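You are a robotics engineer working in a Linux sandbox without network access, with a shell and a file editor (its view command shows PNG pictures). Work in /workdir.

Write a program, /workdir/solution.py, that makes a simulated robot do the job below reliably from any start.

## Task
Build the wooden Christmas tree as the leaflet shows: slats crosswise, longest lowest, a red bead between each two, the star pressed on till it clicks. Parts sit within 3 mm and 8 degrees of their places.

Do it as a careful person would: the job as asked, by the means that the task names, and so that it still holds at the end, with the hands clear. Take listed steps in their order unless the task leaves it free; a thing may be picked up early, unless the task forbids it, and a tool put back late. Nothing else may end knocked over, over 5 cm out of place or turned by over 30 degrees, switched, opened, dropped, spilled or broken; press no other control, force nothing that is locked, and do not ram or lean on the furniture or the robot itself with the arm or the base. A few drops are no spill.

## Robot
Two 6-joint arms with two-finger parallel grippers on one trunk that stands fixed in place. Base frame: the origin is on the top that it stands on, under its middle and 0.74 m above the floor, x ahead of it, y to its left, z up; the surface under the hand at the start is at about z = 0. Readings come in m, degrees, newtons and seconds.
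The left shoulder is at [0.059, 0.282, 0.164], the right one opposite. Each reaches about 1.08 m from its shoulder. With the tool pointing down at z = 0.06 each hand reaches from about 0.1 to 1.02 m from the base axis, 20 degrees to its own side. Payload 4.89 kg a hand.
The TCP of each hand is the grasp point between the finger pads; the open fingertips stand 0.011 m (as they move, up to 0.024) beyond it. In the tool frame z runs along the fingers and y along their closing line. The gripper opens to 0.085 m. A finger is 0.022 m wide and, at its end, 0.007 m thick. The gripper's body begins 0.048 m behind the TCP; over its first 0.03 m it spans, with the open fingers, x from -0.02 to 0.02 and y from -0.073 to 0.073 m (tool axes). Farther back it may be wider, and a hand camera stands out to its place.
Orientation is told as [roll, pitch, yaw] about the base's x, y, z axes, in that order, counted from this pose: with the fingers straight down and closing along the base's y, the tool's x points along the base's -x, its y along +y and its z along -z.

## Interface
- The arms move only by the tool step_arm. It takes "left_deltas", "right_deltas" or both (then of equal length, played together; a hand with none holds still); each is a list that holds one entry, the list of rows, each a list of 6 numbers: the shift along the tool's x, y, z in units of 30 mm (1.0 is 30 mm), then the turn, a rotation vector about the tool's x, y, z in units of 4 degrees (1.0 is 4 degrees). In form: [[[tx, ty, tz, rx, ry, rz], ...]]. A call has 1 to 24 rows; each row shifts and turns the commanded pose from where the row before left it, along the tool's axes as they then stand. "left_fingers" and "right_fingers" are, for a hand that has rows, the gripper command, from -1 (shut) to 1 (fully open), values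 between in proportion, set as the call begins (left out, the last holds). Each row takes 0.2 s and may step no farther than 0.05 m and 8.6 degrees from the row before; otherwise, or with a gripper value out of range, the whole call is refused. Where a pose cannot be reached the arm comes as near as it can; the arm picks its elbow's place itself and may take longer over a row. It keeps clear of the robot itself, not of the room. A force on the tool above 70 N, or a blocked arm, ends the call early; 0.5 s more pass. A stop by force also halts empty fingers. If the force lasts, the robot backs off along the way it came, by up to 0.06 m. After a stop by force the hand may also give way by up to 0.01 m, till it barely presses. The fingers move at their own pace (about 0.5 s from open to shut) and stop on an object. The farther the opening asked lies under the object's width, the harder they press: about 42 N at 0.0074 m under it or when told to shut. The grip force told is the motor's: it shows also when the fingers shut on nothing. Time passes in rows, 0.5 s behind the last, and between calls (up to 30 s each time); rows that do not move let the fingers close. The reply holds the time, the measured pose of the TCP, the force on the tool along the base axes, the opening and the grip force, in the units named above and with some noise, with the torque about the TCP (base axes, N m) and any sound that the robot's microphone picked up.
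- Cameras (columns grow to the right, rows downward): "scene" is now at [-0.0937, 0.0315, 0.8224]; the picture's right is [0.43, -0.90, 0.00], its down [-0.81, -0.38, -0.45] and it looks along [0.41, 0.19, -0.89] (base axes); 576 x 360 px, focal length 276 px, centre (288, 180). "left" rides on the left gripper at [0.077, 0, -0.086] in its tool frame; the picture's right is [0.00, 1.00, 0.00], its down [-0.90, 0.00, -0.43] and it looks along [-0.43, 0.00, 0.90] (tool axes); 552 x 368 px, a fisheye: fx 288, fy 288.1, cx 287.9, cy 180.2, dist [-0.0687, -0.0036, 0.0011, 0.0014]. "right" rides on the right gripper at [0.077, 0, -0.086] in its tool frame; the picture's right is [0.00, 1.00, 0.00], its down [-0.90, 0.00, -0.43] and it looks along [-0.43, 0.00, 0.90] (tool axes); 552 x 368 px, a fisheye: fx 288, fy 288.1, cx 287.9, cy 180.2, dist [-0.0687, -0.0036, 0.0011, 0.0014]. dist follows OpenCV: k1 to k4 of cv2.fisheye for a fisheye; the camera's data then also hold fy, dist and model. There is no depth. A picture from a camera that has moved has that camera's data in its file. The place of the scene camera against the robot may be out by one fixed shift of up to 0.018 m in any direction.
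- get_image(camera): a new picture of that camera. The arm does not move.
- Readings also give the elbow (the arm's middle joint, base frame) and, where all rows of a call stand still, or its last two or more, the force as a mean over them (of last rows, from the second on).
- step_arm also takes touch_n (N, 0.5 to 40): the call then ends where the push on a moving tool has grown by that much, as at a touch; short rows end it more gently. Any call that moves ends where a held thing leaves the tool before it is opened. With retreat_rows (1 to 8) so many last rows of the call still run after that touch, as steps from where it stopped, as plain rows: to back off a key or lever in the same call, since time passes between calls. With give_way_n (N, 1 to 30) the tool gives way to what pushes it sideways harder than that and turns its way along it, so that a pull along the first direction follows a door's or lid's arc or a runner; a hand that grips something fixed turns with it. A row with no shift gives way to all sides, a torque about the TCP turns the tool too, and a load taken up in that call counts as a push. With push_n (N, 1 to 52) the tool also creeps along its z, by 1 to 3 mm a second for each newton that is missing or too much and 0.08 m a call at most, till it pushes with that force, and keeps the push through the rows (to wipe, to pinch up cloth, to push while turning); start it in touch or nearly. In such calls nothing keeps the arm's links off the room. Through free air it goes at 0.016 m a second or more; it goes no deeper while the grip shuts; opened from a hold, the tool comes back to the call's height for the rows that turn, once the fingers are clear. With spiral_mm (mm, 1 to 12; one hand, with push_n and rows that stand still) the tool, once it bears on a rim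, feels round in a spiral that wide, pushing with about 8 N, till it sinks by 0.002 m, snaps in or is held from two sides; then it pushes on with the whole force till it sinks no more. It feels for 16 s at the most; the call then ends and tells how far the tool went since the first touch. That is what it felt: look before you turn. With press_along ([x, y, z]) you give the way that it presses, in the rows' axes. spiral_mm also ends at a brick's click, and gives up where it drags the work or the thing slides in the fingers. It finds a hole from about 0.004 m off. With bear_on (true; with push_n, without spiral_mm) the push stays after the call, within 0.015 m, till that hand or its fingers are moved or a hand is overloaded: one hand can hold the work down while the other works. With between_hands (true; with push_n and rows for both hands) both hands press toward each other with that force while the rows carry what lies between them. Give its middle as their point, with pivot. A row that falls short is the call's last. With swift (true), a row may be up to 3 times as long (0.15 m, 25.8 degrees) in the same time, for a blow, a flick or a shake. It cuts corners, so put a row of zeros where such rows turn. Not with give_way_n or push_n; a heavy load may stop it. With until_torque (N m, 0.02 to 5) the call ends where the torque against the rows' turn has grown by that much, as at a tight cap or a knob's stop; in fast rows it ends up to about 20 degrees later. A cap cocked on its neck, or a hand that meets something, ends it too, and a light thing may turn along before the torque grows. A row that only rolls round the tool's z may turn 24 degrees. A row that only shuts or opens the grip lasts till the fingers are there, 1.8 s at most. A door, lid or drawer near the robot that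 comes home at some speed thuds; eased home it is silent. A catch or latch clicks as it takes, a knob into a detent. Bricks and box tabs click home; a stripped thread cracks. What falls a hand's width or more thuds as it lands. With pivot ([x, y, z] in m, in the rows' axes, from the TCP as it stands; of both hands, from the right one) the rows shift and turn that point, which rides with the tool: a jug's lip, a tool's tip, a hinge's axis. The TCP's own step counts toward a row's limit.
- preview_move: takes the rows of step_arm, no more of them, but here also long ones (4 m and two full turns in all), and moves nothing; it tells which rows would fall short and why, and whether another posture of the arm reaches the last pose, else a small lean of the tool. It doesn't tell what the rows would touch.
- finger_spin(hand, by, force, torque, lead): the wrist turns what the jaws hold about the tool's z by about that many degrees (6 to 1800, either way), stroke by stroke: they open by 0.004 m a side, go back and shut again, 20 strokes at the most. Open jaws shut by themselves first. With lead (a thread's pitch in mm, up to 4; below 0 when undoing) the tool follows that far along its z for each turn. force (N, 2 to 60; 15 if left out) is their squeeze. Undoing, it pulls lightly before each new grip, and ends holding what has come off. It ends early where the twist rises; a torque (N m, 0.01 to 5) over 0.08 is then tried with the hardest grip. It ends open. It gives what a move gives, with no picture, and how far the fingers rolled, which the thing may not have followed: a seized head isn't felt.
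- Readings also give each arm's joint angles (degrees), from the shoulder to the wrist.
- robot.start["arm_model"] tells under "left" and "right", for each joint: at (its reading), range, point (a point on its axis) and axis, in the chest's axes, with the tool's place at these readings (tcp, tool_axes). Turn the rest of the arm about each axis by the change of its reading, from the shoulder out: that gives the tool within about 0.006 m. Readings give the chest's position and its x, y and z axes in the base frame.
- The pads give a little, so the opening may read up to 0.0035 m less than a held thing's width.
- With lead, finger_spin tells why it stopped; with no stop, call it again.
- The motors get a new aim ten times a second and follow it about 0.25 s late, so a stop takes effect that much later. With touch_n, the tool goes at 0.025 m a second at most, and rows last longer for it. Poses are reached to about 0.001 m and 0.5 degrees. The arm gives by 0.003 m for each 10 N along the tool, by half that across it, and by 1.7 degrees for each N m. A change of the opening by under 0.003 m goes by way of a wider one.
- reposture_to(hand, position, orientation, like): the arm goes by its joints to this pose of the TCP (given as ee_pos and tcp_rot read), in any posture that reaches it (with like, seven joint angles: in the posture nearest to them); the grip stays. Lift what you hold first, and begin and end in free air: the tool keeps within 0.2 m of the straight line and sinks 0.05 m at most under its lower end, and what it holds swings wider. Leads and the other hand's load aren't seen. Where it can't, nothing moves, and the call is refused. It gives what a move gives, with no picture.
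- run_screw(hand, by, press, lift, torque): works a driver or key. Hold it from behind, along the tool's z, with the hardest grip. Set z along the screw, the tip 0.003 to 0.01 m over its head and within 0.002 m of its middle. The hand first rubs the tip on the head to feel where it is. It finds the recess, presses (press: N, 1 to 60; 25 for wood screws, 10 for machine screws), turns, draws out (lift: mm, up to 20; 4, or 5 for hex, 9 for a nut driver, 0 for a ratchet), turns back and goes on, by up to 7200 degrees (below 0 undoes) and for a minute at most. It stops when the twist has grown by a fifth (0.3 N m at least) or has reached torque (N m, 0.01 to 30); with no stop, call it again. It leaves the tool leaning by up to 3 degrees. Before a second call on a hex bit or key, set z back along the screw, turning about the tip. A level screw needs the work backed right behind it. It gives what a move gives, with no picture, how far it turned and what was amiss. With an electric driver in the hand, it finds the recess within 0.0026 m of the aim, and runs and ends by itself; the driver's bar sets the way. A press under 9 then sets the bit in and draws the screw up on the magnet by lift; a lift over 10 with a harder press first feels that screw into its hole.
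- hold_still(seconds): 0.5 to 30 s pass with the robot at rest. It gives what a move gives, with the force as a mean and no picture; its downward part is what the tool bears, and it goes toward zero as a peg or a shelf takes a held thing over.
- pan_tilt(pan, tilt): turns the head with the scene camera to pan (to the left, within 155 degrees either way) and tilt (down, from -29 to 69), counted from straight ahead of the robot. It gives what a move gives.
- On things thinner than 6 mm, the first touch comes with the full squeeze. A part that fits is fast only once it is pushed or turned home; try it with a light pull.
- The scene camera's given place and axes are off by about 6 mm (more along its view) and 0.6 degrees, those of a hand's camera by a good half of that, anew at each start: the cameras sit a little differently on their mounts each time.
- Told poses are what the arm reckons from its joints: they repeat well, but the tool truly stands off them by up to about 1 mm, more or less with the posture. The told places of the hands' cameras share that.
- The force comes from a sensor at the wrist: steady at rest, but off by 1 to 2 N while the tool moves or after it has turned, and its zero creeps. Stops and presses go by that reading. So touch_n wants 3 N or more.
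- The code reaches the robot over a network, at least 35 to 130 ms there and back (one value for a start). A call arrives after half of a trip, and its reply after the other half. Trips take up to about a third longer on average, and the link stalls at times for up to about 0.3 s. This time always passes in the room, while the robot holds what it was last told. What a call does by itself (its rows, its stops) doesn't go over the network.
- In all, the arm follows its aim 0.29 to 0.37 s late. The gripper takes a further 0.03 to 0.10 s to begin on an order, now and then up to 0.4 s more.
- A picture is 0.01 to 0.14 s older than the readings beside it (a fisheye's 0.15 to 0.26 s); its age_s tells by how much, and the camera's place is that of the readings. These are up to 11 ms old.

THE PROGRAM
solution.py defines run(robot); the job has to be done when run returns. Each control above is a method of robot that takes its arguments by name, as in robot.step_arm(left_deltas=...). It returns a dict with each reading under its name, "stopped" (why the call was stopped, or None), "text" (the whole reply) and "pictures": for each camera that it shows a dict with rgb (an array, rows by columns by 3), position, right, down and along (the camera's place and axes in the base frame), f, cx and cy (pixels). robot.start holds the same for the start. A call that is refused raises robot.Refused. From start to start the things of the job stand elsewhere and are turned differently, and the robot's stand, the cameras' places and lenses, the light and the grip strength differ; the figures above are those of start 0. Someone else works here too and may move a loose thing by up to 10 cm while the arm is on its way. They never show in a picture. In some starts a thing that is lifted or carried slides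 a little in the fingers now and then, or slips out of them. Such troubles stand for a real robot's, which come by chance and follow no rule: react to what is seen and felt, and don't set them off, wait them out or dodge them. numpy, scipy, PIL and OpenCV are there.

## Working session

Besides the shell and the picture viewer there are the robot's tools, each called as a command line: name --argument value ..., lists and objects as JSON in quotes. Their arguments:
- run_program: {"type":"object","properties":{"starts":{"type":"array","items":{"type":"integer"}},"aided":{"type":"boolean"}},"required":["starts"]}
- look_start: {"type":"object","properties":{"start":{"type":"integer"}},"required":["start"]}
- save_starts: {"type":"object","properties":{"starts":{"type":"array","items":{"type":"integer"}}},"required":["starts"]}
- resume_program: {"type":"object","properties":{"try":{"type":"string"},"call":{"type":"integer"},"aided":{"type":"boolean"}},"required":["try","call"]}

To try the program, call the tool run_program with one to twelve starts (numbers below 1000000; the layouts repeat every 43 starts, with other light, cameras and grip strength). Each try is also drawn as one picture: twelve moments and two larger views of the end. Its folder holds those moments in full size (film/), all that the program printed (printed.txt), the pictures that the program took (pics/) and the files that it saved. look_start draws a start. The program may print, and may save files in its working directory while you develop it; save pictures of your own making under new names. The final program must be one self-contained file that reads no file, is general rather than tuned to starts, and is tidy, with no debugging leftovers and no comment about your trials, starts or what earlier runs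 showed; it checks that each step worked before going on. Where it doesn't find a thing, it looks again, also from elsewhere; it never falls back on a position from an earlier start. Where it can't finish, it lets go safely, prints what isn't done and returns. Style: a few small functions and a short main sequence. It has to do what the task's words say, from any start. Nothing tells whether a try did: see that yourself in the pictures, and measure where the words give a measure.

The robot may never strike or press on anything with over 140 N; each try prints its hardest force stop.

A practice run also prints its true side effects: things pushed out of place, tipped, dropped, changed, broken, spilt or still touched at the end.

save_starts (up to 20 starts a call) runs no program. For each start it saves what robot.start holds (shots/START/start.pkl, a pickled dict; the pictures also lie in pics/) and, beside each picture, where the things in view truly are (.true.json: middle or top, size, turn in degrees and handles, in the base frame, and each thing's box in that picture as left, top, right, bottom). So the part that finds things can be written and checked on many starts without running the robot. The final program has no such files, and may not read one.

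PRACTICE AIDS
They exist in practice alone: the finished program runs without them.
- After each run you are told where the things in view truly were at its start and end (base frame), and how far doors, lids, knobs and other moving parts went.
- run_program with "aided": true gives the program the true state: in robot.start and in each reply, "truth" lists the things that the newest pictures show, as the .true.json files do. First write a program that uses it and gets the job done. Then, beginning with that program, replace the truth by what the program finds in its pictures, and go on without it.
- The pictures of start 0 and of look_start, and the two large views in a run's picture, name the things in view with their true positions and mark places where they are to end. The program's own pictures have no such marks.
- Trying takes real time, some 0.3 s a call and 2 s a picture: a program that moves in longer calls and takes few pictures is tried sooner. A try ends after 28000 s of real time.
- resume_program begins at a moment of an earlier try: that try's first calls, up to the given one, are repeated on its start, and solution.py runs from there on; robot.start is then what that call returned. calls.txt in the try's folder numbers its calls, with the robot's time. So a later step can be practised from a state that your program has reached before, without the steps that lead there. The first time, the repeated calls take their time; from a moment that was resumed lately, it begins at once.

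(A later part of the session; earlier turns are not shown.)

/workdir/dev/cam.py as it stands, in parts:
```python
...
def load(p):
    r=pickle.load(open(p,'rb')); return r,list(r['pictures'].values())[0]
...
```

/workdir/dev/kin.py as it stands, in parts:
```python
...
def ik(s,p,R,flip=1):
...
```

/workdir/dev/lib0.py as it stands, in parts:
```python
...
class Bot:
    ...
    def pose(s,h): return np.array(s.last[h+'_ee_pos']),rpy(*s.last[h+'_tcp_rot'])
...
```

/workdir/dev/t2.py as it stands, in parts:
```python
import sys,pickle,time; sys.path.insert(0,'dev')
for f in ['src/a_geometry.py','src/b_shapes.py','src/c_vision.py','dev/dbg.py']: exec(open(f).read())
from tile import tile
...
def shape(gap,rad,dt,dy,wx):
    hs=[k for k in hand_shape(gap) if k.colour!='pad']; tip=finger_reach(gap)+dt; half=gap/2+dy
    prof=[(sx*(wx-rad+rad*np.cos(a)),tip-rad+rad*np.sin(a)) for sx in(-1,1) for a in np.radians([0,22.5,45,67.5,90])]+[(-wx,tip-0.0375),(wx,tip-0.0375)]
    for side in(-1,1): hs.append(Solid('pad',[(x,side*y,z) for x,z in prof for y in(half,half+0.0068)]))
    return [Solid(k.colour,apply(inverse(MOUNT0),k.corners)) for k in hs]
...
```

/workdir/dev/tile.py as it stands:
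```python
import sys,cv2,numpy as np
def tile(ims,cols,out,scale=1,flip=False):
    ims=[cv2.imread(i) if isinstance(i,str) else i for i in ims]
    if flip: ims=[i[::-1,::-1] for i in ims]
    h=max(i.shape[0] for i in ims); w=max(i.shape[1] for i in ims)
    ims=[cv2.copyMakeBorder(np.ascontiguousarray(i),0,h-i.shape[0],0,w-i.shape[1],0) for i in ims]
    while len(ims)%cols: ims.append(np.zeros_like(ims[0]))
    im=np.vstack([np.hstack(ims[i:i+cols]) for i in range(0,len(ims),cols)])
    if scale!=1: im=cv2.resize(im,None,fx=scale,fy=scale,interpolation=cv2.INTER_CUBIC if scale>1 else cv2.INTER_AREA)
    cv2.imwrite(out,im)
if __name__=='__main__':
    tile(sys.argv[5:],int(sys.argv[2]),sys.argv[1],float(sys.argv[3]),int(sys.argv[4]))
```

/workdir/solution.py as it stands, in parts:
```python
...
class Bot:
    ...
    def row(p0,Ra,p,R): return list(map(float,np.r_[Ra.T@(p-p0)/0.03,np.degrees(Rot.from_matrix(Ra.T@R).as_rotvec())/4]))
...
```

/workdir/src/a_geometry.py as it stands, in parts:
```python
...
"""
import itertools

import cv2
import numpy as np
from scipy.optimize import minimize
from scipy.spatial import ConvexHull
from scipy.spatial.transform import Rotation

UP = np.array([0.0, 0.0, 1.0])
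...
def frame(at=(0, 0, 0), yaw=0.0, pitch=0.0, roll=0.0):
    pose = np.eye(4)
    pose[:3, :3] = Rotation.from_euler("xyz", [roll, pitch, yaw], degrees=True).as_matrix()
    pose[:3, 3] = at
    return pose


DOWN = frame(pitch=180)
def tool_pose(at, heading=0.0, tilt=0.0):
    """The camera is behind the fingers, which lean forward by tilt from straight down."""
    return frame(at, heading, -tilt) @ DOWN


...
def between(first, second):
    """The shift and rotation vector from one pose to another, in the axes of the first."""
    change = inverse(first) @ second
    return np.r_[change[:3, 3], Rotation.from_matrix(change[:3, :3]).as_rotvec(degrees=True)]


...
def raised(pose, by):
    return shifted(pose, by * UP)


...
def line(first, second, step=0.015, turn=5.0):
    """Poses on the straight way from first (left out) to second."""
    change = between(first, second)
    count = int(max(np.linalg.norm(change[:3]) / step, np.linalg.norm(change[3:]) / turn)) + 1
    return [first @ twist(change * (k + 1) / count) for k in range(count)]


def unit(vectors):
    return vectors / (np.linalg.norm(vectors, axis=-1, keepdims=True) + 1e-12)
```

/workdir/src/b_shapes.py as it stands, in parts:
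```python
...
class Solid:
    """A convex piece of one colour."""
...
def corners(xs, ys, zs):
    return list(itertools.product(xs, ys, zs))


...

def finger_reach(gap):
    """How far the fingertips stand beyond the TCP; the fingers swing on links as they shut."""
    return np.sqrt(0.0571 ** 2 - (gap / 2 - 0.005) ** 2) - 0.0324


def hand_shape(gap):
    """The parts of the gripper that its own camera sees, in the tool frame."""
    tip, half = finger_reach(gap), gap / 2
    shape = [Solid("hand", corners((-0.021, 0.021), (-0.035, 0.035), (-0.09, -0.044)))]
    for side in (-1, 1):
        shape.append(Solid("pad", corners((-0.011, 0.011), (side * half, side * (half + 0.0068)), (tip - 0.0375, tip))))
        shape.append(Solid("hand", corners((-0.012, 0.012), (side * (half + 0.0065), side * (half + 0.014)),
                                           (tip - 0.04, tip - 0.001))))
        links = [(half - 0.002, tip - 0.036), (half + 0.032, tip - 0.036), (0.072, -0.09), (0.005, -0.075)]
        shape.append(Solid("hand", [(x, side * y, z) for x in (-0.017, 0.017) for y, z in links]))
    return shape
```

```bash
cd /workdir && python dev/tile.py dev/a.png 3 1 0 runs/004_start1/side0.png runs/004_start1/top0.png runs/004_start1/hi0.png runs/004_start1/star0.png runs/003_start1/bead0.png runs/003_start1/slat0.png runs/003_start1/leaf0.png runs/003_start1/leaf1.png runs/003_start1/leaf2.png; cat runs/004_start1/solution.py | tail -40
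```

```text
        pickle.dump(dict(r),open(name+'.pkl','wb'))
        return r
def run(robot):
    b=Bot(robot)
    T={t['name']:t for t in robot.start['truth']}
    S=np.array(T['log tree stand']['centre'])
    def go(h,p,R,**k):
        b.go(h,p,R,**k)
        extra=[ (k,v) for k,v in b.last.items() if not k.startswith(('left_','right_','chest','head','text','truth','time','stopped','pictures')) and 'allow' not in k]
        if extra: print('   EXTRA',extra)
        pm,Rm=b.pose(h)
        if np.linalg.norm(pm-p)>0.0015 or Rot.from_matrix(Rm@R.T).magnitude()>0.012:
            r=robot.hold_still(seconds=0.5); print('   after hold',r[h+'_ee_pos'],r[h+'_tcp_rot'],'before',b.last[h+'_ee_pos'],b.last[h+'_tcp_rot']); b.last=r
            b.cmd[h]=b.pose(h); b.go(h,p,R,**k)
    go('left',[0.35,0.45,0.40],rpy(0,0,0))
    st=np.array(T['gold star']['centre'])
    go('right',[st[0],st[1],0.25],rpy(0,0,0));
    go('right',[st[0],st[1],0.11],rpy(0,0,20))
    go('right',[st[0]-0.04,st[1]-0.015,0.09],rpy(0,-25,20))
    go('right',[st[0],st[1],0.06],rpy(0,-35,20)); b.snap('right','star0')
    go('right',[st[0],st[1],0.12],rpy(0,-35,20))
    go('right',[st[0],st[1],0.12],rpy(0,-35,110))
    go('right',[st[0],st[1],0.10],rpy(0,-35,110)); b.snap('right','star1')
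    go('right',[st[0],st[1],0.30],rpy(0,0,67))
    for i,yaw in enumerate([67,112,157,22,-23]):
        d=np.array([np.cos(np.radians(yaw)),np.sin(np.radians(yaw)),0])
        go('right',[S[0],S[1],0.30],rpy(0,0,yaw))
        go('right',np.array([S[0],S[1],0.21])+0.03*d,rpy(0,-35,yaw)); b.snap('right','side%d'%i)
        go('right',[S[0],S[1],0.30],rpy(0,0,yaw))
        go('right',np.array([S[0],S[1],0.20])+0.077*d,rpy(0,0,yaw)); b.snap('right','top%d'%i)
        go('right',np.array([S[0],S[1],0.30])+0.077*d,rpy(0,0,yaw)); b.snap('right','hi%d'%i)
    # the hand as the other hand sees it
    go('right',[0.42,-0.10,0.40],rpy(0,0,0))
    go('left',[0.40,0.13,0.42],rpy(0,-60,-90)); b.snap('left','hand0')
    go('right',[0.42,-0.10,0.40],rpy(0,0,-90)); b.snap('left','hand1')
    go('right',[0.42,-0.10,0.40],rpy(0,0,0))
    go('right',[0.42,-0.10,0.40],rpy(0,0,90),fingers=-0.2); b.snap('left','hand2')
    go('right',[0.42,-0.10,0.40],rpy(0,0,0)); b.snap('left','hand3')
    for k in range(6):
        go('right',[0.42+0.0005*(k+1),-0.10,0.40],rpy(0,0,0.2*k))
```

View /workdir/dev/a.png

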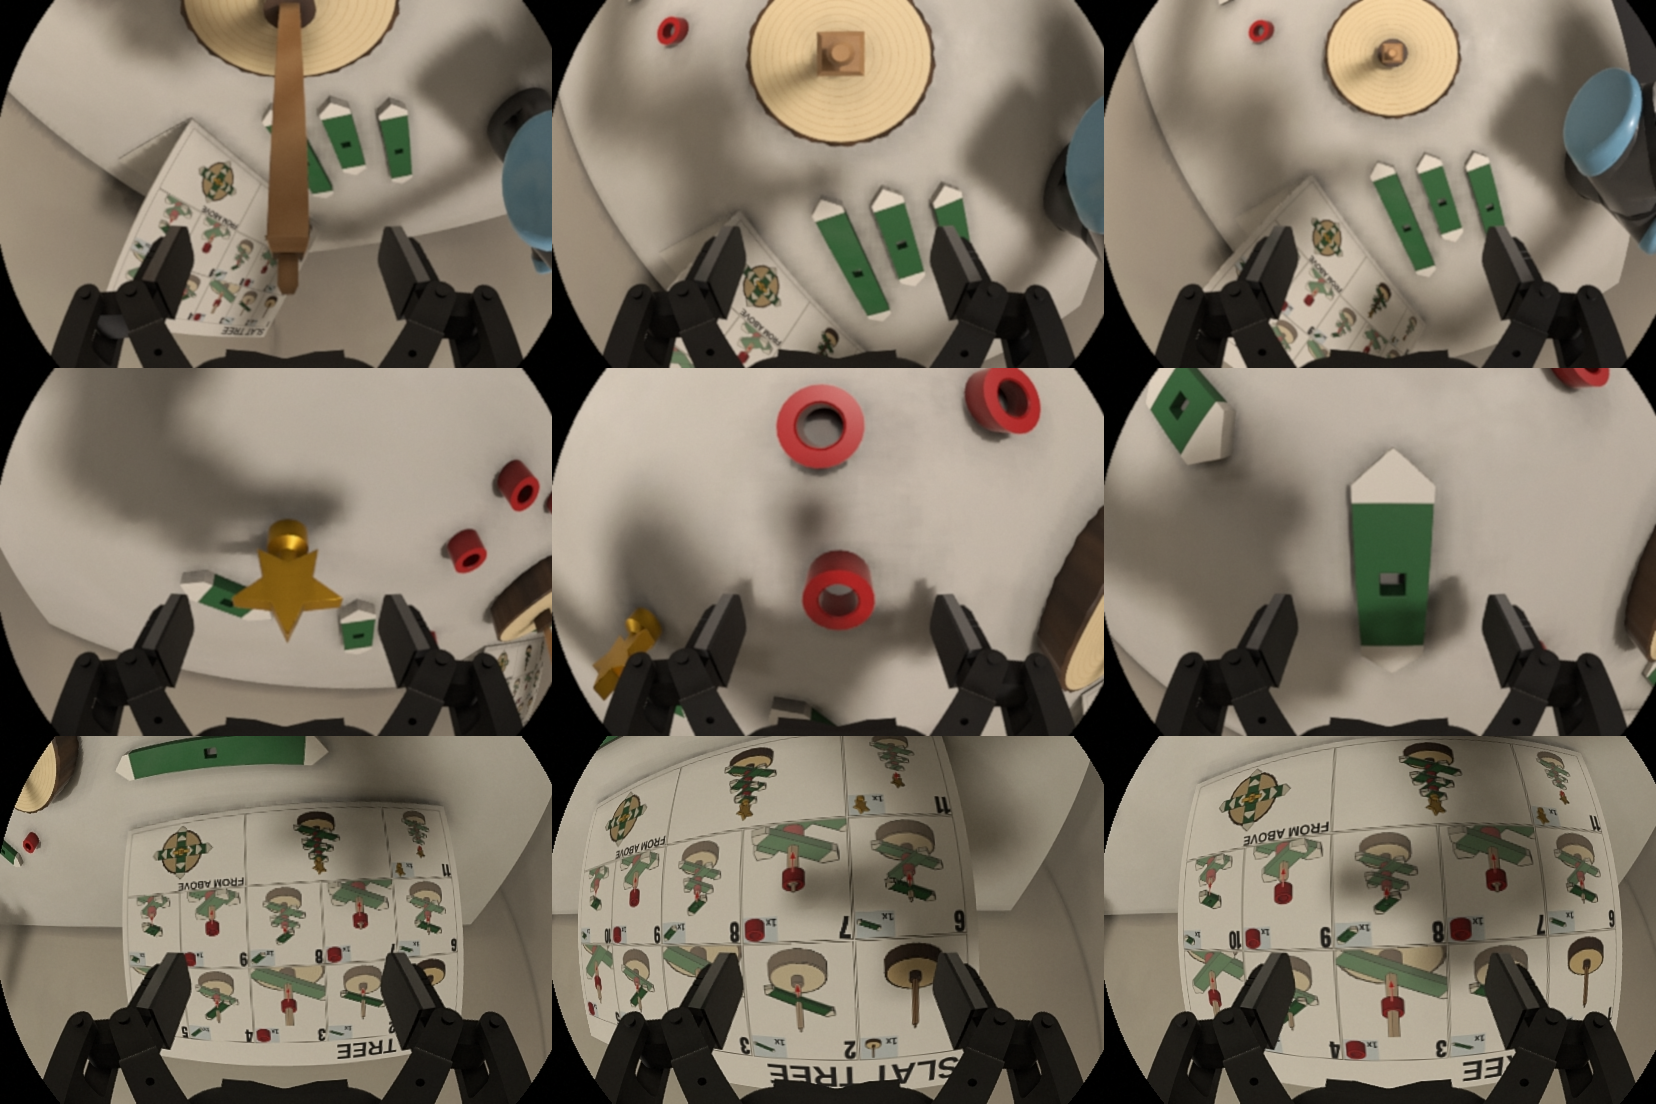

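```bash
cd /workdir && cut -c1-200 runs/004_start1/printed.txt | tail -62; python - <<'E'
import pickle
d=pickle.load(open('shots/0/start.pkl','rb'))
print(d.keys()); print(d['arm_model']['left']); print({k:v for k,v in d['pictures']['left'].items() if k!='rgb'})
E
```

```text
go right [ 0.367 -0.219  0.11 ] err mm [-0.4 -0.8 -0.3] deg [0.09 0.03 0.1 ] None F [0.1, 0.2, 0.1] gap 0.0851 t 6.3 []
go right [ 0.327 -0.234  0.09 ] err mm [3.1 0.8 2.2] deg [-0.82  1.72  0.12] None F [-0.4, -0.5, -0.3] gap 0.0851 t 7.8 []
   EXTRA [('right hand out of reach, approached as far as the arm can', "row 4 (row 4: the arm would meet the robot's body; short by 0.004 m and 2.0 degrees)")]
   after hold [0.3302, -0.2331, 0.092] [-0.2, -23.0, 20.2] before [0.3301, -0.2332, 0.0922] [-0.2, -23.1, 20.2]
go right [ 0.327 -0.234  0.09 ] err mm [2.5 1.  2. ] deg [-0.86  1.82  0.12] None F [-0.4, -1.0, -0.2] gap 0.0851 t 9.7 []
go right [ 0.367 -0.219  0.06 ] err mm [-37.4 -14.   32.1] deg [-4.29 11.21  0.1 ] None F [-0.6, -0.9, 0.1] gap 0.0851 t 10.5 []
   EXTRA [('right hand out of reach, approached as far as the arm can', "row 1 (row 1: the arm would meet the robot's body; short by 0.026 m and 5.0 degrees)")]
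   after hold [0.3296, -0.233, 0.0921] [-0.2, -23.0, 20.2] before [0.3296, -0.233, 0.0921] [-0.2, -23.0, 20.2]
go right [ 0.367 -0.219  0.06 ] err mm [-37.4 -14.   32.1] deg [-4.29 11.21  0.1 ] None F [-0.7, -0.8, 0.0] gap 0.0851 t 12.4 []
go right [ 0.367 -0.219  0.12 ] err mm [-25.9 -10.   30.3] deg [-4.29 11.21  0.1 ] None F [-0.5, -0.7, 0.0] gap 0.0851 t 13.5 []
   after hold [0.3411, -0.229, 0.1503] [-0.2, -23.0, 20.2] before [0.3411, -0.229, 0.1503] [-0.2, -23.0, 20.2]
go right [ 0.367 -0.219  0.12 ] err mm [-2.8 -1.   4.2] deg [-0.64  1.26  0.09] None F [-0.6, -0.7, -0.5] gap 0.0851 t 15.6 []
go right [ 0.367 -0.219  0.12 ] err mm [-3.  -1.3  3.9] deg [ -1.12   1.01 -88.31] None F [-1.4, -0.6, -0.2] gap 0.0851 t 16.4 []
   EXTRA [('right hand out of reach, approached as far as the arm can', "row 1 (row 1: the arm would meet the robot's body; short by 0.0 m and 6.0 degrees)")]
   after hold [0.3641, -0.2203, 0.1239] [0.4, -33.7, 21.4] before [0.364, -0.2203, 0.1239] [0.5, -33.7, 21.4]
go right [ 0.367 -0.219  0.12 ] err mm [-2.9 -1.3  3.9] deg [ -1.16   0.92 -88.37] None F [-1.4, -0.8, -0.2] gap 0.0851 t 18.3 []
go right [ 0.367 -0.219  0.1  ] err mm [-2.9 -1.3 23.9] deg [ -1.16   0.92 -88.37] None F [-1.2, -0.9, 0.0] gap 0.0851 t 19.2 []
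   EXTRA [('right hand out of reach, approached as far as the arm can', "row 1 (row 1: the arm would meet the robot's body; short by 0.02 m and 0.0 degrees)")]
   after hold [0.3641, -0.2203, 0.1239] [0.4, -33.7, 21.4] before [0.3641, -0.2203, 0.1239] [0.4, -33.7, 21.4]
go right [ 0.367 -0.219  0.1  ] err mm [-2.9 -1.3 23.9] deg [ -1.16   0.92 -88.37] None F [-1.3, -0.9, -0.2] gap 0.0851 t 21.1 []
go right [ 0.367 -0.219  0.3  ] err mm [ 0.5 -0.5 24.1] deg [ -1.19   0.82 -88.39] None F [0.1, 0.4, 0.0] gap 0.0851 t 23.2 []
   after hold [0.3683, -0.2192, 0.3238] [-0.7, 1.1, -21.3] before [0.3675, -0.2195, 0.3241] [-0.7, 1.1, -21.4]
go right [ 0.367 -0.219  0.3  ] err mm [-0.1  0.1  0.1] deg [ 0.09 -0.04  0.1 ] None F [-0.4, -0.5, 0.3] gap 0.0851 t 27.3 []
go right [0.342 0.15  0.3  ] err mm [-1.5  1.  -0.5] deg [-0.13 -0.05  0.  ] None F [-0.6, -0.2, -0.7] gap 0.0851 t 30.5 []
   after hold [0.3407, 0.1505, 0.2995] [0.0, -0.1, 67.0] before [0.3405, 0.151, 0.2995] [-0.1, 0.1, 67.0]
go right [0.342 0.15  0.3  ] err mm [ 0.1 -0.1  0.6] deg [ 0.09 -0.04  0.  ] None F [-0.3, -0.7, -0.5] gap 0.0851 t 32.4 []
go right [0.3537 0.1776 0.21  ] err mm [ 0.1 -0.2  0.3] deg [-0.25 -0.07 -0.11] None F [-2.0, -0.7, 1.3] gap 0.0851 t 34.2 []
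go right [0.342 0.15  0.3  ] err mm [-0.1 -0.6  0.5] deg [-0.08 -0.18 -0.  ] None F [-0.9, -0.5, -0.3] gap 0.0851 t 35.9 []
go right [0.3721 0.2209 0.2   ] err mm [-0.5 -0.1  0. ] deg [-0.35 -0.07 -0.1 ] None F [-0.6, -0.6, 0.1] gap 0.0851 t 37.6 []
go right [0.3721 0.2209 0.3   ] err mm [-0.1 -0.2  0.7] deg [-0.17 -0.14 -0.1 ] None F [-0.1, -0.7, -0.4] gap 0.0851 t 39.1 []
go right [0.342 0.15  0.3  ] err mm [0.4 0.2 0.2] deg [-0.11 -0.26  0.  ] None F [-0.8, -0.8, -0.4] gap 0.0851 t 41.0 []
go right [0.3308 0.1778 0.21  ] err mm [0.  0.1 0.5] deg [-0.31 -0.04  0.16] None F [-2.5, -0.8, 1.4] gap 0.0851 t 42.7 []
go right [0.342 0.15  0.3  ] err mm [0.  0.2 0.2] deg [0.06 0.13 0.1 ] None F [-1.1, -0.7, -0.2] gap 0.0851 t 44.5 []
go right [0.3132 0.2214 0.2   ] err mm [ 0.2 -0.4  0.1] deg [-0.13  0.06  0.1 ] None F [-1.0, -0.6, -0.5] gap 0.0851 t 46.2 []
go right [0.3132 0.2214 0.3   ] err mm [ 0.  -0.6  0.1] deg [0.09 0.04 0.1 ] None F [-0.9, -1.2, -0.3] gap 0.0851 t 47.7 []
go right [0.342 0.15  0.3  ] err mm [0.  0.2 0.1] deg [ 0.13  0.05 -0.  ] None F [-0.9, -0.9, -0.4] gap 0.0851 t 49.6 []
go right [0.3144 0.1617 0.21  ] err mm [0.3 0.4 0. ] deg [ 0.15 -0.06 -0.01] None F [-2.9, -0.1, 1.4] gap 0.0851 t 51.2 []
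go right [0.342 0.15  0.3  ] err mm [ 0.7 -0.2  0.8] deg [-0.17 -0.14 -0.2 ] None F [-1.4, -0.5, -0.6] gap 0.0851 t 53.0 []
go right [0.2711 0.1801 0.2   ] err mm [-0.2  0.1  0.1] deg [-0.21 -0.24 -0.1 ] None F [-1.3, -0.6, 0.1] gap 0.0851 t 54.6 []
go right [0.2711 0.1801 0.3   ] err mm [-0.2 -0.1  0. ] deg [-0.21 -0.24 -0.1 ] None F [-1.5, -1.1, -0.3] gap 0.0851 t 56.1 []
go right [0.342 0.15  0.3  ] err mm [ 0.2 -0.4  0. ] deg [-0.17  0.15 -0.1 ] None F [-0.2, 0.3, -0.2] gap 0.0851 t 60.2 []
go right [0.3698 0.1612 0.21  ] err mm [-0.1 -0.5  0.1] deg [ 0.08  0.03 -0.04] None F [-1.3, -1.2, -0.6] gap 0.0851 t 61.9 []
go right [0.342 0.15  0.3  ] err mm [ 0.1 -0.6  0.8] deg [ 0.15 -0.37 -0.  ] None F [-0.4, 0.2, -0.4] gap 0.0851 t 63.6 []
go right [0.4134 0.1788 0.2   ] err mm [ 0.5 -0.3  0.1] deg [-0.19 -0.07  0.  ] None F [-0.7, 0.1, 0.2] gap 0.0851 t 65.2 []
go right [0.4134 0.1788 0.3   ] err mm [-0.3  0.1  0.5] deg [-0.06 -0.13 -0.  ] None F [-0.5, 0.3, -0.2] gap 0.0851 t 66.7 []
go right [0.342 0.15  0.3  ] err mm [ 0.  -0.3  0.4] deg [-0.12 -0.28 -0.2 ] None F [0.4, 0.7, -0.2] gap 0.0851 t 68.6 []
go right [0.3696 0.1383 0.21  ] err mm [-0.2 -0.4  0.9] deg [-0.08  0.03 -0.06] None F [-0.1, -0.6, -0.9] gap 0.0851 t 70.3 []
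go right [0.342 0.15  0.3  ] err mm [ 0.  -0.3  0.2] deg [-0.25 -0.33  0.3 ] None F [0.4, 0.4, -0.3] gap 0.0851 t 72.0 []
go right [0.4129 0.1199 0.2   ] err mm [ 0.7 -0.1  0.4] deg [-0.26 -0.11  0.3 ] None F [0.2, 0.3, 0.1] gap 0.0851 t 73.6 []
go right [0.4129 0.1199 0.3   ] err mm [ 0.  -0.3  1.2] deg [-0.21 -0.24  0.3 ] None F [-0.1, 0.5, 0.3] gap 0.0851 t 75.2 []
go right [ 0.42 -0.1   0.4 ] err mm [ 0.8 -0.2  0.8] deg [-0.   0.1  0.1] None F [-0.1, 0.4, 0.0] gap 0.0851 t 77.7 []
go left [0.4  0.13 0.42] err mm [-0.1  0.1  0.9] deg [ 0.2  -0.05 -0.21] None F [0.7, 0.0, 0.5] gap 0.0851 t 81.1 []
go right [ 0.42 -0.1   0.4 ] err mm [0.7 0.2 0.5] deg [-0.1 -0.2  0. ] None F [0.9, 1.3, 0.0] gap 0.0851 t 84.3 []
go right [ 0.42 -0.1   0.4 ] err mm [0.6 0.4 0.5] deg [ 0.1 -0.1  0. ] None F [0.1, 0.3, -0.1] gap 0.0851 t 87.4 []
go right [ 0.42 -0.1   0.4 ] err mm [0.5 0.5 0.8] deg [ 0.2 -0.1  0.1] None F [-1.1, -0.5, -0.3] gap 0.0344 t 90.5 []
go right [ 0.42 -0.1   0.4 ] err mm [0.7 0.4 0.9] deg [-0.4 -0.   0.2] None F [0.0, 0.2, -0.3] gap 0.0344 t 93.6 []
go right [ 0.4205 -0.1     0.4   ] err mm [0.2 0.4 0.9] deg [-0.3 -0.   0.3] None F [-0.1, 0.1, -0.3] gap 0.0344 t 94.5 []
go right [ 0.421 -0.1    0.4  ] err mm [0.4 0.6 0.6] deg [-0.3 -0.   0.1] None F [-0.3, 0.3, -0.2] gap 0.0344 t 95.3 []
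go right [ 0.4215 -0.1     0.4   ] err mm [-0.1  0.6  0.6] deg [-0.3 -0.  -0.1] None F [-0.1, 0.2, -0.2] gap 0.0344 t 96.2 []
go right [ 0.422 -0.1    0.4  ] err mm [ 0.7 -0.3  0.8] deg [-0.3 -0.   0.3] None F [-0.2, 0.4, -0.1] gap 0.0344 t 97.0 []
go right [ 0.4225 -0.1     0.4   ] err mm [ 0.2 -0.2  0.8] deg [-0.3 -0.   0. ] None F [0.1, 0.4, -0.1] gap 0.0344 t 97.9 []
go right [ 0.423 -0.1    0.4  ] err mm [0.8 0.1 0.8] deg [-0.3 -0.  -0.2] None F [-0.2, 0.3, -0.2] gap 0.0344 t 98.7 []
dict_keys(['stopped', 'text', 'time', 'left_ee_pos', 'left_tcp_rot', 'left_ft_force', 'left_moment', 'left_finger_gap', 'left_finger_force', 'left_joint angles', 'left_elbow', 'right_ee_pos', 'right_tcp_rot', 'right_ft_force', 'right_moment', 'right_finger_gap', 'right_finger_force', 'right_joint angles', 'right_elbow', 'chest position', 'chest axes', 'head pan, tilt', 'pictures', 'arm_model'])
{'at': [0.47, -4.19, 0.0, 105.07, 100.82, 89.96, 0.52], 'range': [[-170.0, 170.0], [-95.0, 112.0], [0.0, 0.0], [2.0, 164.0], [-66.0, 273.0], [-170.0, 170.0], [-175.0, 175.0]], 'point': [[0.06, 0.42, 0.0], [0.0589, 0.282, 0.0], [0.0589, 0.282, 0.0], [0.0289, 0.4133, 0.4239], [0.4138, 0.4101, 0.3499], [0.4128, 0.2831, 0.3499], [0.5127, 0.2822, 0.2498]], 'axis': [[0.0, 0.0, -1.0], [0.0082, 1.0, 0.0], [0.0, 0.0, 0.0], [0.0082, 1.0, 0.0], [-0.0082, -1.0, 0.0], [1.0, -0.0082, -0.0011], [0.0011, 0.0007, 1.0]], 'slides': [False, False, False, False, False, False, False], 'tcp': [0.5125, 0.2821, 0.1077], 'tool_axes': [[-1.0, -0.0009, 0.0011], [-0.0009, 1.0, -0.0007], [-0.0011, -0.0007, -1.0]]}
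{'position': array([0.4356, 0.2822, 0.3587]), 'right': array([-2.e-03,  1.e+00, -9.e-04]), 'down': array([0.9035, 0.0021, 0.4286]), 'along': array([ 4.286e-01,  1.000e-04, -9.035e-01]), 'f': 288.0, 'cx': 287.9, 'cy': 180.2, 'fy': 288.1, 'dist': array([-0.0687, -0.0036,  0.0011,  0.0014]), 'model': 'fisheye', 'age_s': 0.157}
```

```bash
cd /workdir && python - <<'E'
import re
s=open('src/b_shapes.py').read()
s=s.replace('''        shape.append(Solid("pad", corners((-0.011, 0.011), (side * half, side * (half + 0.0068)), (tip - 0.0375, tip))))
''','''        shape.append(Solid("pad", [(end * x, side * y, tip + z) for x, z in PAD_OUTLINE
                                   for end in (-1, 1) for y in (half, half + 0.0068)]))
''')
s=s.replace('''def finger_reach(gap):''','''PAD_OUTLINE = [(0.011, -0.0375), (0.011, -0.005), (0.0106, -0.0031), (0.0095, -0.0015), (0.0079, -0.0004), (0.006, 0)]


def finger_reach(gap):''')
s=s.replace('''def hand_shape(gap):''','''@functools.lru_cache(None)
def hand_shape(gap):''')
open('src/b_shapes.py','w').write(s)
s=open('src/a_geometry.py').read()
s=s.replace("import itertools\n","import collections\nimport functools\nimport itertools\n").replace("from scipy.optimize import minimize\n","").replace("from scipy.spatial import ConvexHull\n","from scipy.spatial import ConvexHull\nfrom scipy.spatial.distance import cdist\n")
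open('src/a_geometry.py','w').write(s)
E
cat > src/d_reach.py <<'E'


# ---------------------------------------------------------------- the room that an arm takes

UPPER_ARM, FOREARM, WRIST_LINK, SIDESTEP, HAND_LENGTH = 0.425, 0.392, 0.1, 0.134, 0.242
JOINT_RANGES = np.array([(-165, 165), (-90, 108), (14, 155), (-60, 268), (20, 160), (-170, 170)])
ARM_MARGIN, SELF_MARGIN = 0.008, 0.034
CROSSING_HEIGHT = 0.34

Block = collections.namedtuple("Block", "pose half rounding", defaults=[0.0])
Block.__doc__ = "An obstacle: a box with these half sizes, grown sideways by rounding."


def shoulder_of(side):
    return np.array([0.06, 0.42 * side, 0.164])


def to_polar(side, pose):
    """The arm's bearing, the wrist's reach and height, and the tool's angles against that bearing."""
    x, y, z = pose[:3, 3] - HAND_LENGTH * pose[:3, 2] - shoulder_of(side)
    reach = np.sqrt(max(x * x + y * y - SIDESTEP ** 2, 0))
    bearing = np.degrees(np.arctan2(y, x) + side * np.arctan2(SIDESTEP, reach))
    angles = Rotation.from_matrix((frame(yaw=-bearing) @ pose @ DOWN)[:3, :3]).as_euler("ZYX", degrees=True)
    return np.r_[bearing, reach, z, angles]


def from_polar(side, polar):
    wrist = frame(shoulder_of(side), polar[0]) @ frame((polar[1], -side * SIDESTEP, polar[2]), *polar[3:])
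    return wrist @ DOWN @ frame(HAND_LENGTH * UP)


def swing(side, first, second):
    """Poses on the way round the shoulder from first (left out) to second."""
    start, end = to_polar(side, first), to_polar(side, second)
    change = np.abs(end - start)
    length = np.hypot(change[1], change[2]) + np.radians(change[0] * (max(start[1], end[1]) + 0.1))
    length += np.radians(HAND_LENGTH * (change[4] + change[5] + 0.6 * change[3]))
    count = int(max(length / 0.035, (change[0] + change[3:].sum()) / 8)) + 1
    return [from_polar(side, polar) for polar in np.linspace(start, end, count + 1)[1:]]


def dot(first, second):
    return (first * second).sum(-1, keepdims=True)


def arm_links(side, poses):
    """For each pose the joint angles (NaN out of reach), and the links as (end, end, radius)."""
    base, tool_x, tool_z = shoulder_of(side) + 0 * poses[:, :3, 3], poses[:, :3, 0], poses[:, :3, 2]
    wrist = poses[:, :3, 3] - HAND_LENGTH * tool_z
    x, y = (wrist - base).T[:2, :, None]
    with np.errstate(invalid="ignore"):
        bearing = np.arctan2(y, x) + side * np.arcsin(SIDESTEP / np.hypot(x, y))
        ahead = np.hstack([np.cos(bearing), np.sin(bearing), 0 * bearing])
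        across = side * np.cross(ahead, UP)
        link = side * unit(np.cross(across, tool_z))
        knee = wrist - WRIST_LINK * link
        out, up = dot(knee - base, ahead), dot(knee - base, UP)
        bend = np.arccos((out ** 2 + up ** 2 - UPPER_ARM ** 2 - FOREARM ** 2) / (2 * UPPER_ARM * FOREARM))
    lean = np.arctan2(out, up) - np.arctan2(FOREARM * np.sin(bend), UPPER_ARM + FOREARM * np.cos(bend))
    nod = (lean + bend - np.arctan2(dot(link, ahead), dot(link, UP)) + 0.92 * np.pi) % (2 * np.pi) - 0.42 * np.pi
    roll = np.arctan2(side * dot(np.cross(link, tool_x), tool_z), -dot(link, tool_x))
    joints = np.degrees(np.hstack([-side * bearing, lean, bend, nod, np.arccos(dot(across, tool_z)), roll]))
    elbow = base + UPPER_ARM * (np.sin(lean) * ahead + np.cos(lean) * UP)
    return joints, [(base - 0.1 * UP, base + 0.02 * UP, 0.06),
                    (base + 0.038 * across, base + 0.158 * across, 0.06),
                    (base + 0.138 * across, elbow + 0.138 * across, 0.05),
                    (elbow + 0.027 * across, elbow + 0.147 * across, 0.055),
                    (elbow + 0.007 * across, knee - 0.127 * across, 0.04),
                    (knee - 0.147 * across, knee - 0.007 * across, 0.04),
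                    (knee - 0.01 * link, wrist + 0.01 * link, 0.04),
                    (wrist - 0.02 * tool_z, wrist + 0.127 * tool_z, 0.04)]


def balls_along(first, second, radius, count):
    """Balls (x, y, z, radius) in a row."""
    centres = np.linspace(first, second, count, axis=-2)
    return np.concatenate([centres, np.full((*centres.shape[:-1], 1), radius)], -1)


@functools.lru_cache(None)
def hand_balls(gap):
    """Balls that fill the gripper with its plug and camera, in the tool frame."""
    tip, half = finger_reach(gap), gap / 2
    rows = [((0, -0.05, -0.075), (0, 0.05, -0.075), 0.024, 5),
            ((0.083, 0, -0.095), (0.04, 0, -0.12), 0.021, 4)]
    rows += [((-0.045, y, -0.087), (-0.045, y, -0.11), 0.014, 3) for y in (-0.007, 0.007)]
    rows += [((x, -0.036, -0.055), (x, 0.036, -0.055), 0.012, 7) for x in (-0.011, 0.011)]
    for side in (-1, 1):
        rows.append(((0, side * (half + 0.013), -0.022), (0, side * 0.05, -0.075), 0.019, 4))
        rows += [((x, side * (half + 0.006), tip - 0.006), (x, side * (half + 0.008), -0.012), 0.007, 4)
                 for x in (-0.005, 0.005)]
    return np.vstack([balls_along(*row) for row in rows])


def placed(balls, poses):
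    centres = balls[:, :3] @ np.swapaxes(poses[..., :3, :3], -1, -2) + poses[..., None, :3, 3]
    return np.concatenate([centres, balls[:, 3:] + 0 * centres[..., :1]], -1)


def link_balls(links):
    counts = (4, 4, 12, 4, 14, 5, 4, 6)
    return [balls_along(first, second, radius + ARM_MARGIN, count) for (first, second, radius), count in zip(links, counts)]


def gap_to_blocks(balls, blocks):
    balls, nearest = balls.reshape(-1, 4), np.inf
    for block in blocks:
        over = np.abs((balls[:, :3] - block.pose[:3, 3]) @ block.pose[:3, :3]) - block.half
        sideways = np.hypot(*np.maximum(over[:, :2], 0).T) - block.rounding
        distance = np.hypot(np.maximum(sideways, 0), np.maximum(over[:, 2], 0))
        nearest = min(nearest, (distance - balls[:, 3]).min(initial=np.inf))
    return nearest


def gap_between(first, second):
    first, second = first.reshape(-1, 4), second.reshape(-1, 4)
    return (cdist(first[:, :3], second[:, :3]) - first[:, 3:] - second[:, 3]).min(initial=np.inf)


class Space:
    """Tells where one arm can go, with a finger gap and a load (balls in the tool frame)."""

    def __init__(self, side, blocks, other_arm, gap, load=np.zeros((0, 4))):
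        self.side, self.blocks, self.load = side, blocks, load
        self.hand = hand_balls(round(gap, 3))
        links = link_balls(arm_links(-side, other_arm[None])[1])
        self.other = np.vstack([balls[0] for balls in links] + [placed(hand_balls(0.085), other_arm)])

    def clearance(self, poses):
        """The least room left at these poses; below zero where the arm cannot be."""
        poses = np.array(poses)
        joints, links = arm_links(self.side, poses)
        if not np.all((joints > JOINT_RANGES[:, 0]) & (joints < JOINT_RANGES[:, 1])):
            return -1.0
        links, hand, load = link_balls(links), placed(self.hand, poses), placed(self.load, poses)
        inner, outer = np.hstack(links[:3]), np.hstack([links[-1], hand])
        moving = np.hstack(links[1:] + [hand, load])
        above_table = moving[..., 2] - moving[..., 3]
        return min(gap_to_blocks(moving, self.blocks), gap_between(moving, self.other) - SELF_MARGIN,
                   min(min(gap_between(*pair) for pair in zip(outer, inner)) - SELF_MARGIN,
                       min(gap_between(*pair) for pair in zip(load, inner))),
                   np.min(above_table + np.where(moving[..., 3] < 0.01, 0.012, -0.002)))

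    def route(self, start, goal):
        """Poses from start to goal that keep clear of everything, or None."""
        needed = min(0.006, self.clearance([start]) - 0.001, self.clearance([goal]) - 0.001)
        if self.clearance([goal]) < 0:
            return None
        for height, reach in itertools.product((0, CROSSING_HEIGHT, 0.45), (0, 0.25, 0.36, 0.5)):
            stops = [start, self.lifted(start, height, reach), self.lifted(goal, height, reach), goal]
            legs = [swing(self.side, *leg) for leg in zip(stops, stops[1:]) if not np.allclose(*leg, atol=1e-4)]
            way = [pose for leg in legs for pose in leg + leg[-1:]] or [goal]
            if self.clearance(way) > needed and (height or self.clearance(line(start, goal)) > 0.02):
                return way
        return None

    def lifted(self, pose, height, reach):
        polar = to_polar(self.side, raised(pose, max(height - pose[2, 3], 0)))
        polar[1] = max(polar[1], reach)
        return from_polar(self.side, polar)
E
cat > dev/t3.py <<'E'
import sys,pickle,time; sys.path.insert(0,'dev')
for f in ['src/a_geometry.py','src/b_shapes.py','src/c_vision.py','src/d_reach.py']: exec(open(f).read())
import kin
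np.set_printoptions(suppress=True,precision=3,linewidth=200)
rng=np.random.default_rng(0)
for k in range(8):
    s=rng.choice([-1,1]); P=tool_pose((rng.uniform(.2,.6),rng.uniform(-.3,.3),rng.uniform(0,.3)),rng.uniform(-150,150),rng.uniform(-30,40))
    q=kin.ik(s,P[:3,3],P[:3,:3]); j,l=arm_links(s,P[None]); print(q and q[0],j[0],np.abs(from_polar(s,to_polar(s,P))-P).max(),to_polar(s,P))
sp=Space(1,[Block(frame((.5,.5,0)),(0.1,0.1,0.1))]*15,tool_pose((.5,-.3,.4)),0.046)
a,b=tool_pose((.3,.3,.1),100,30),tool_pose((.3,-.1,.1),-100,30)
w=[a]+swing(1,a,b); print(len(w),np.array([[np.linalg.norm(between(p,q)[:3]),np.linalg.norm(between(p,q)[3:])] for p,q in zip(w,w[1:])]).max(0))
t=time.time(); print(sp.clearance(w),time.time()-t); t=time.time(); print(sp.clearance(w[:1]),time.time()-t,len(sp.hand))
E
python dev/t3.py
```

```text
[ 63.908  66.304  34.893  69.3   102.116 161.363] [ 63.908  66.304  34.893  69.3   102.116 161.363] 3.0531133177191805e-16 [-63.908   0.859   0.042 157.889 -33.893   0.   ]
[ 25.589  15.836  96.976  87.728 100.635 158.483] [ 25.589  15.836  96.976  87.728 100.635 158.483] 3.885780586188048e-16 [-25.589   0.568   0.215 156.111 -27.11    0.   ]
[ 39.128  40.266  63.052 120.524  64.517 -54.256] [ 39.128  40.266  63.052 120.524  64.517 -54.256] 6.661338147750939e-16 [-39.128   0.752   0.264 -58.175 -30.423   0.   ]
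[ 19.66   -3.223 136.892 153.923  83.265 162.368] [ 19.66   -3.223 136.892 153.923  83.265 162.368] 2.220446049250313e-16 [  19.66     0.353    0.188 -161.164   21.3      0.   ]
[  26.377   31.003   87.067   94.649   58.321 -129.518] [  26.377   31.003   87.067   94.649   58.321 -129.518] 6.661338147750939e-16 [ 26.377   0.657   0.14  122.786 -38.658   0.   ]
[25.198 17.374 87.66  84.68  92.843 -7.615] [25.198 17.374 87.66  84.68  92.843 -7.615] 1.1102230246251565e-16 [-25.198   0.599   0.269  -8.126  20.543   0.   ]
[ 47.973  44.453  55.505  65.53   98.721 167.526] [ 47.973  44.453  55.505  65.53   98.721 167.526] 4.440892098500626e-16 [-47.973   0.766   0.179 164.82  -35.383   0.   ]
[ 33.576   6.776 121.666 125.44   84.406  61.72 ] [ 33.576   6.776 121.666 125.44   84.406  61.72 ] 2.7755575615628914e-16 [-33.576   0.457   0.173  61.866   6.346   0.   ]
27 [0.023 7.692]
0.08882662632105372 0.006824493408203125
0.08882662632105374 0.0010554790496826172 53
```

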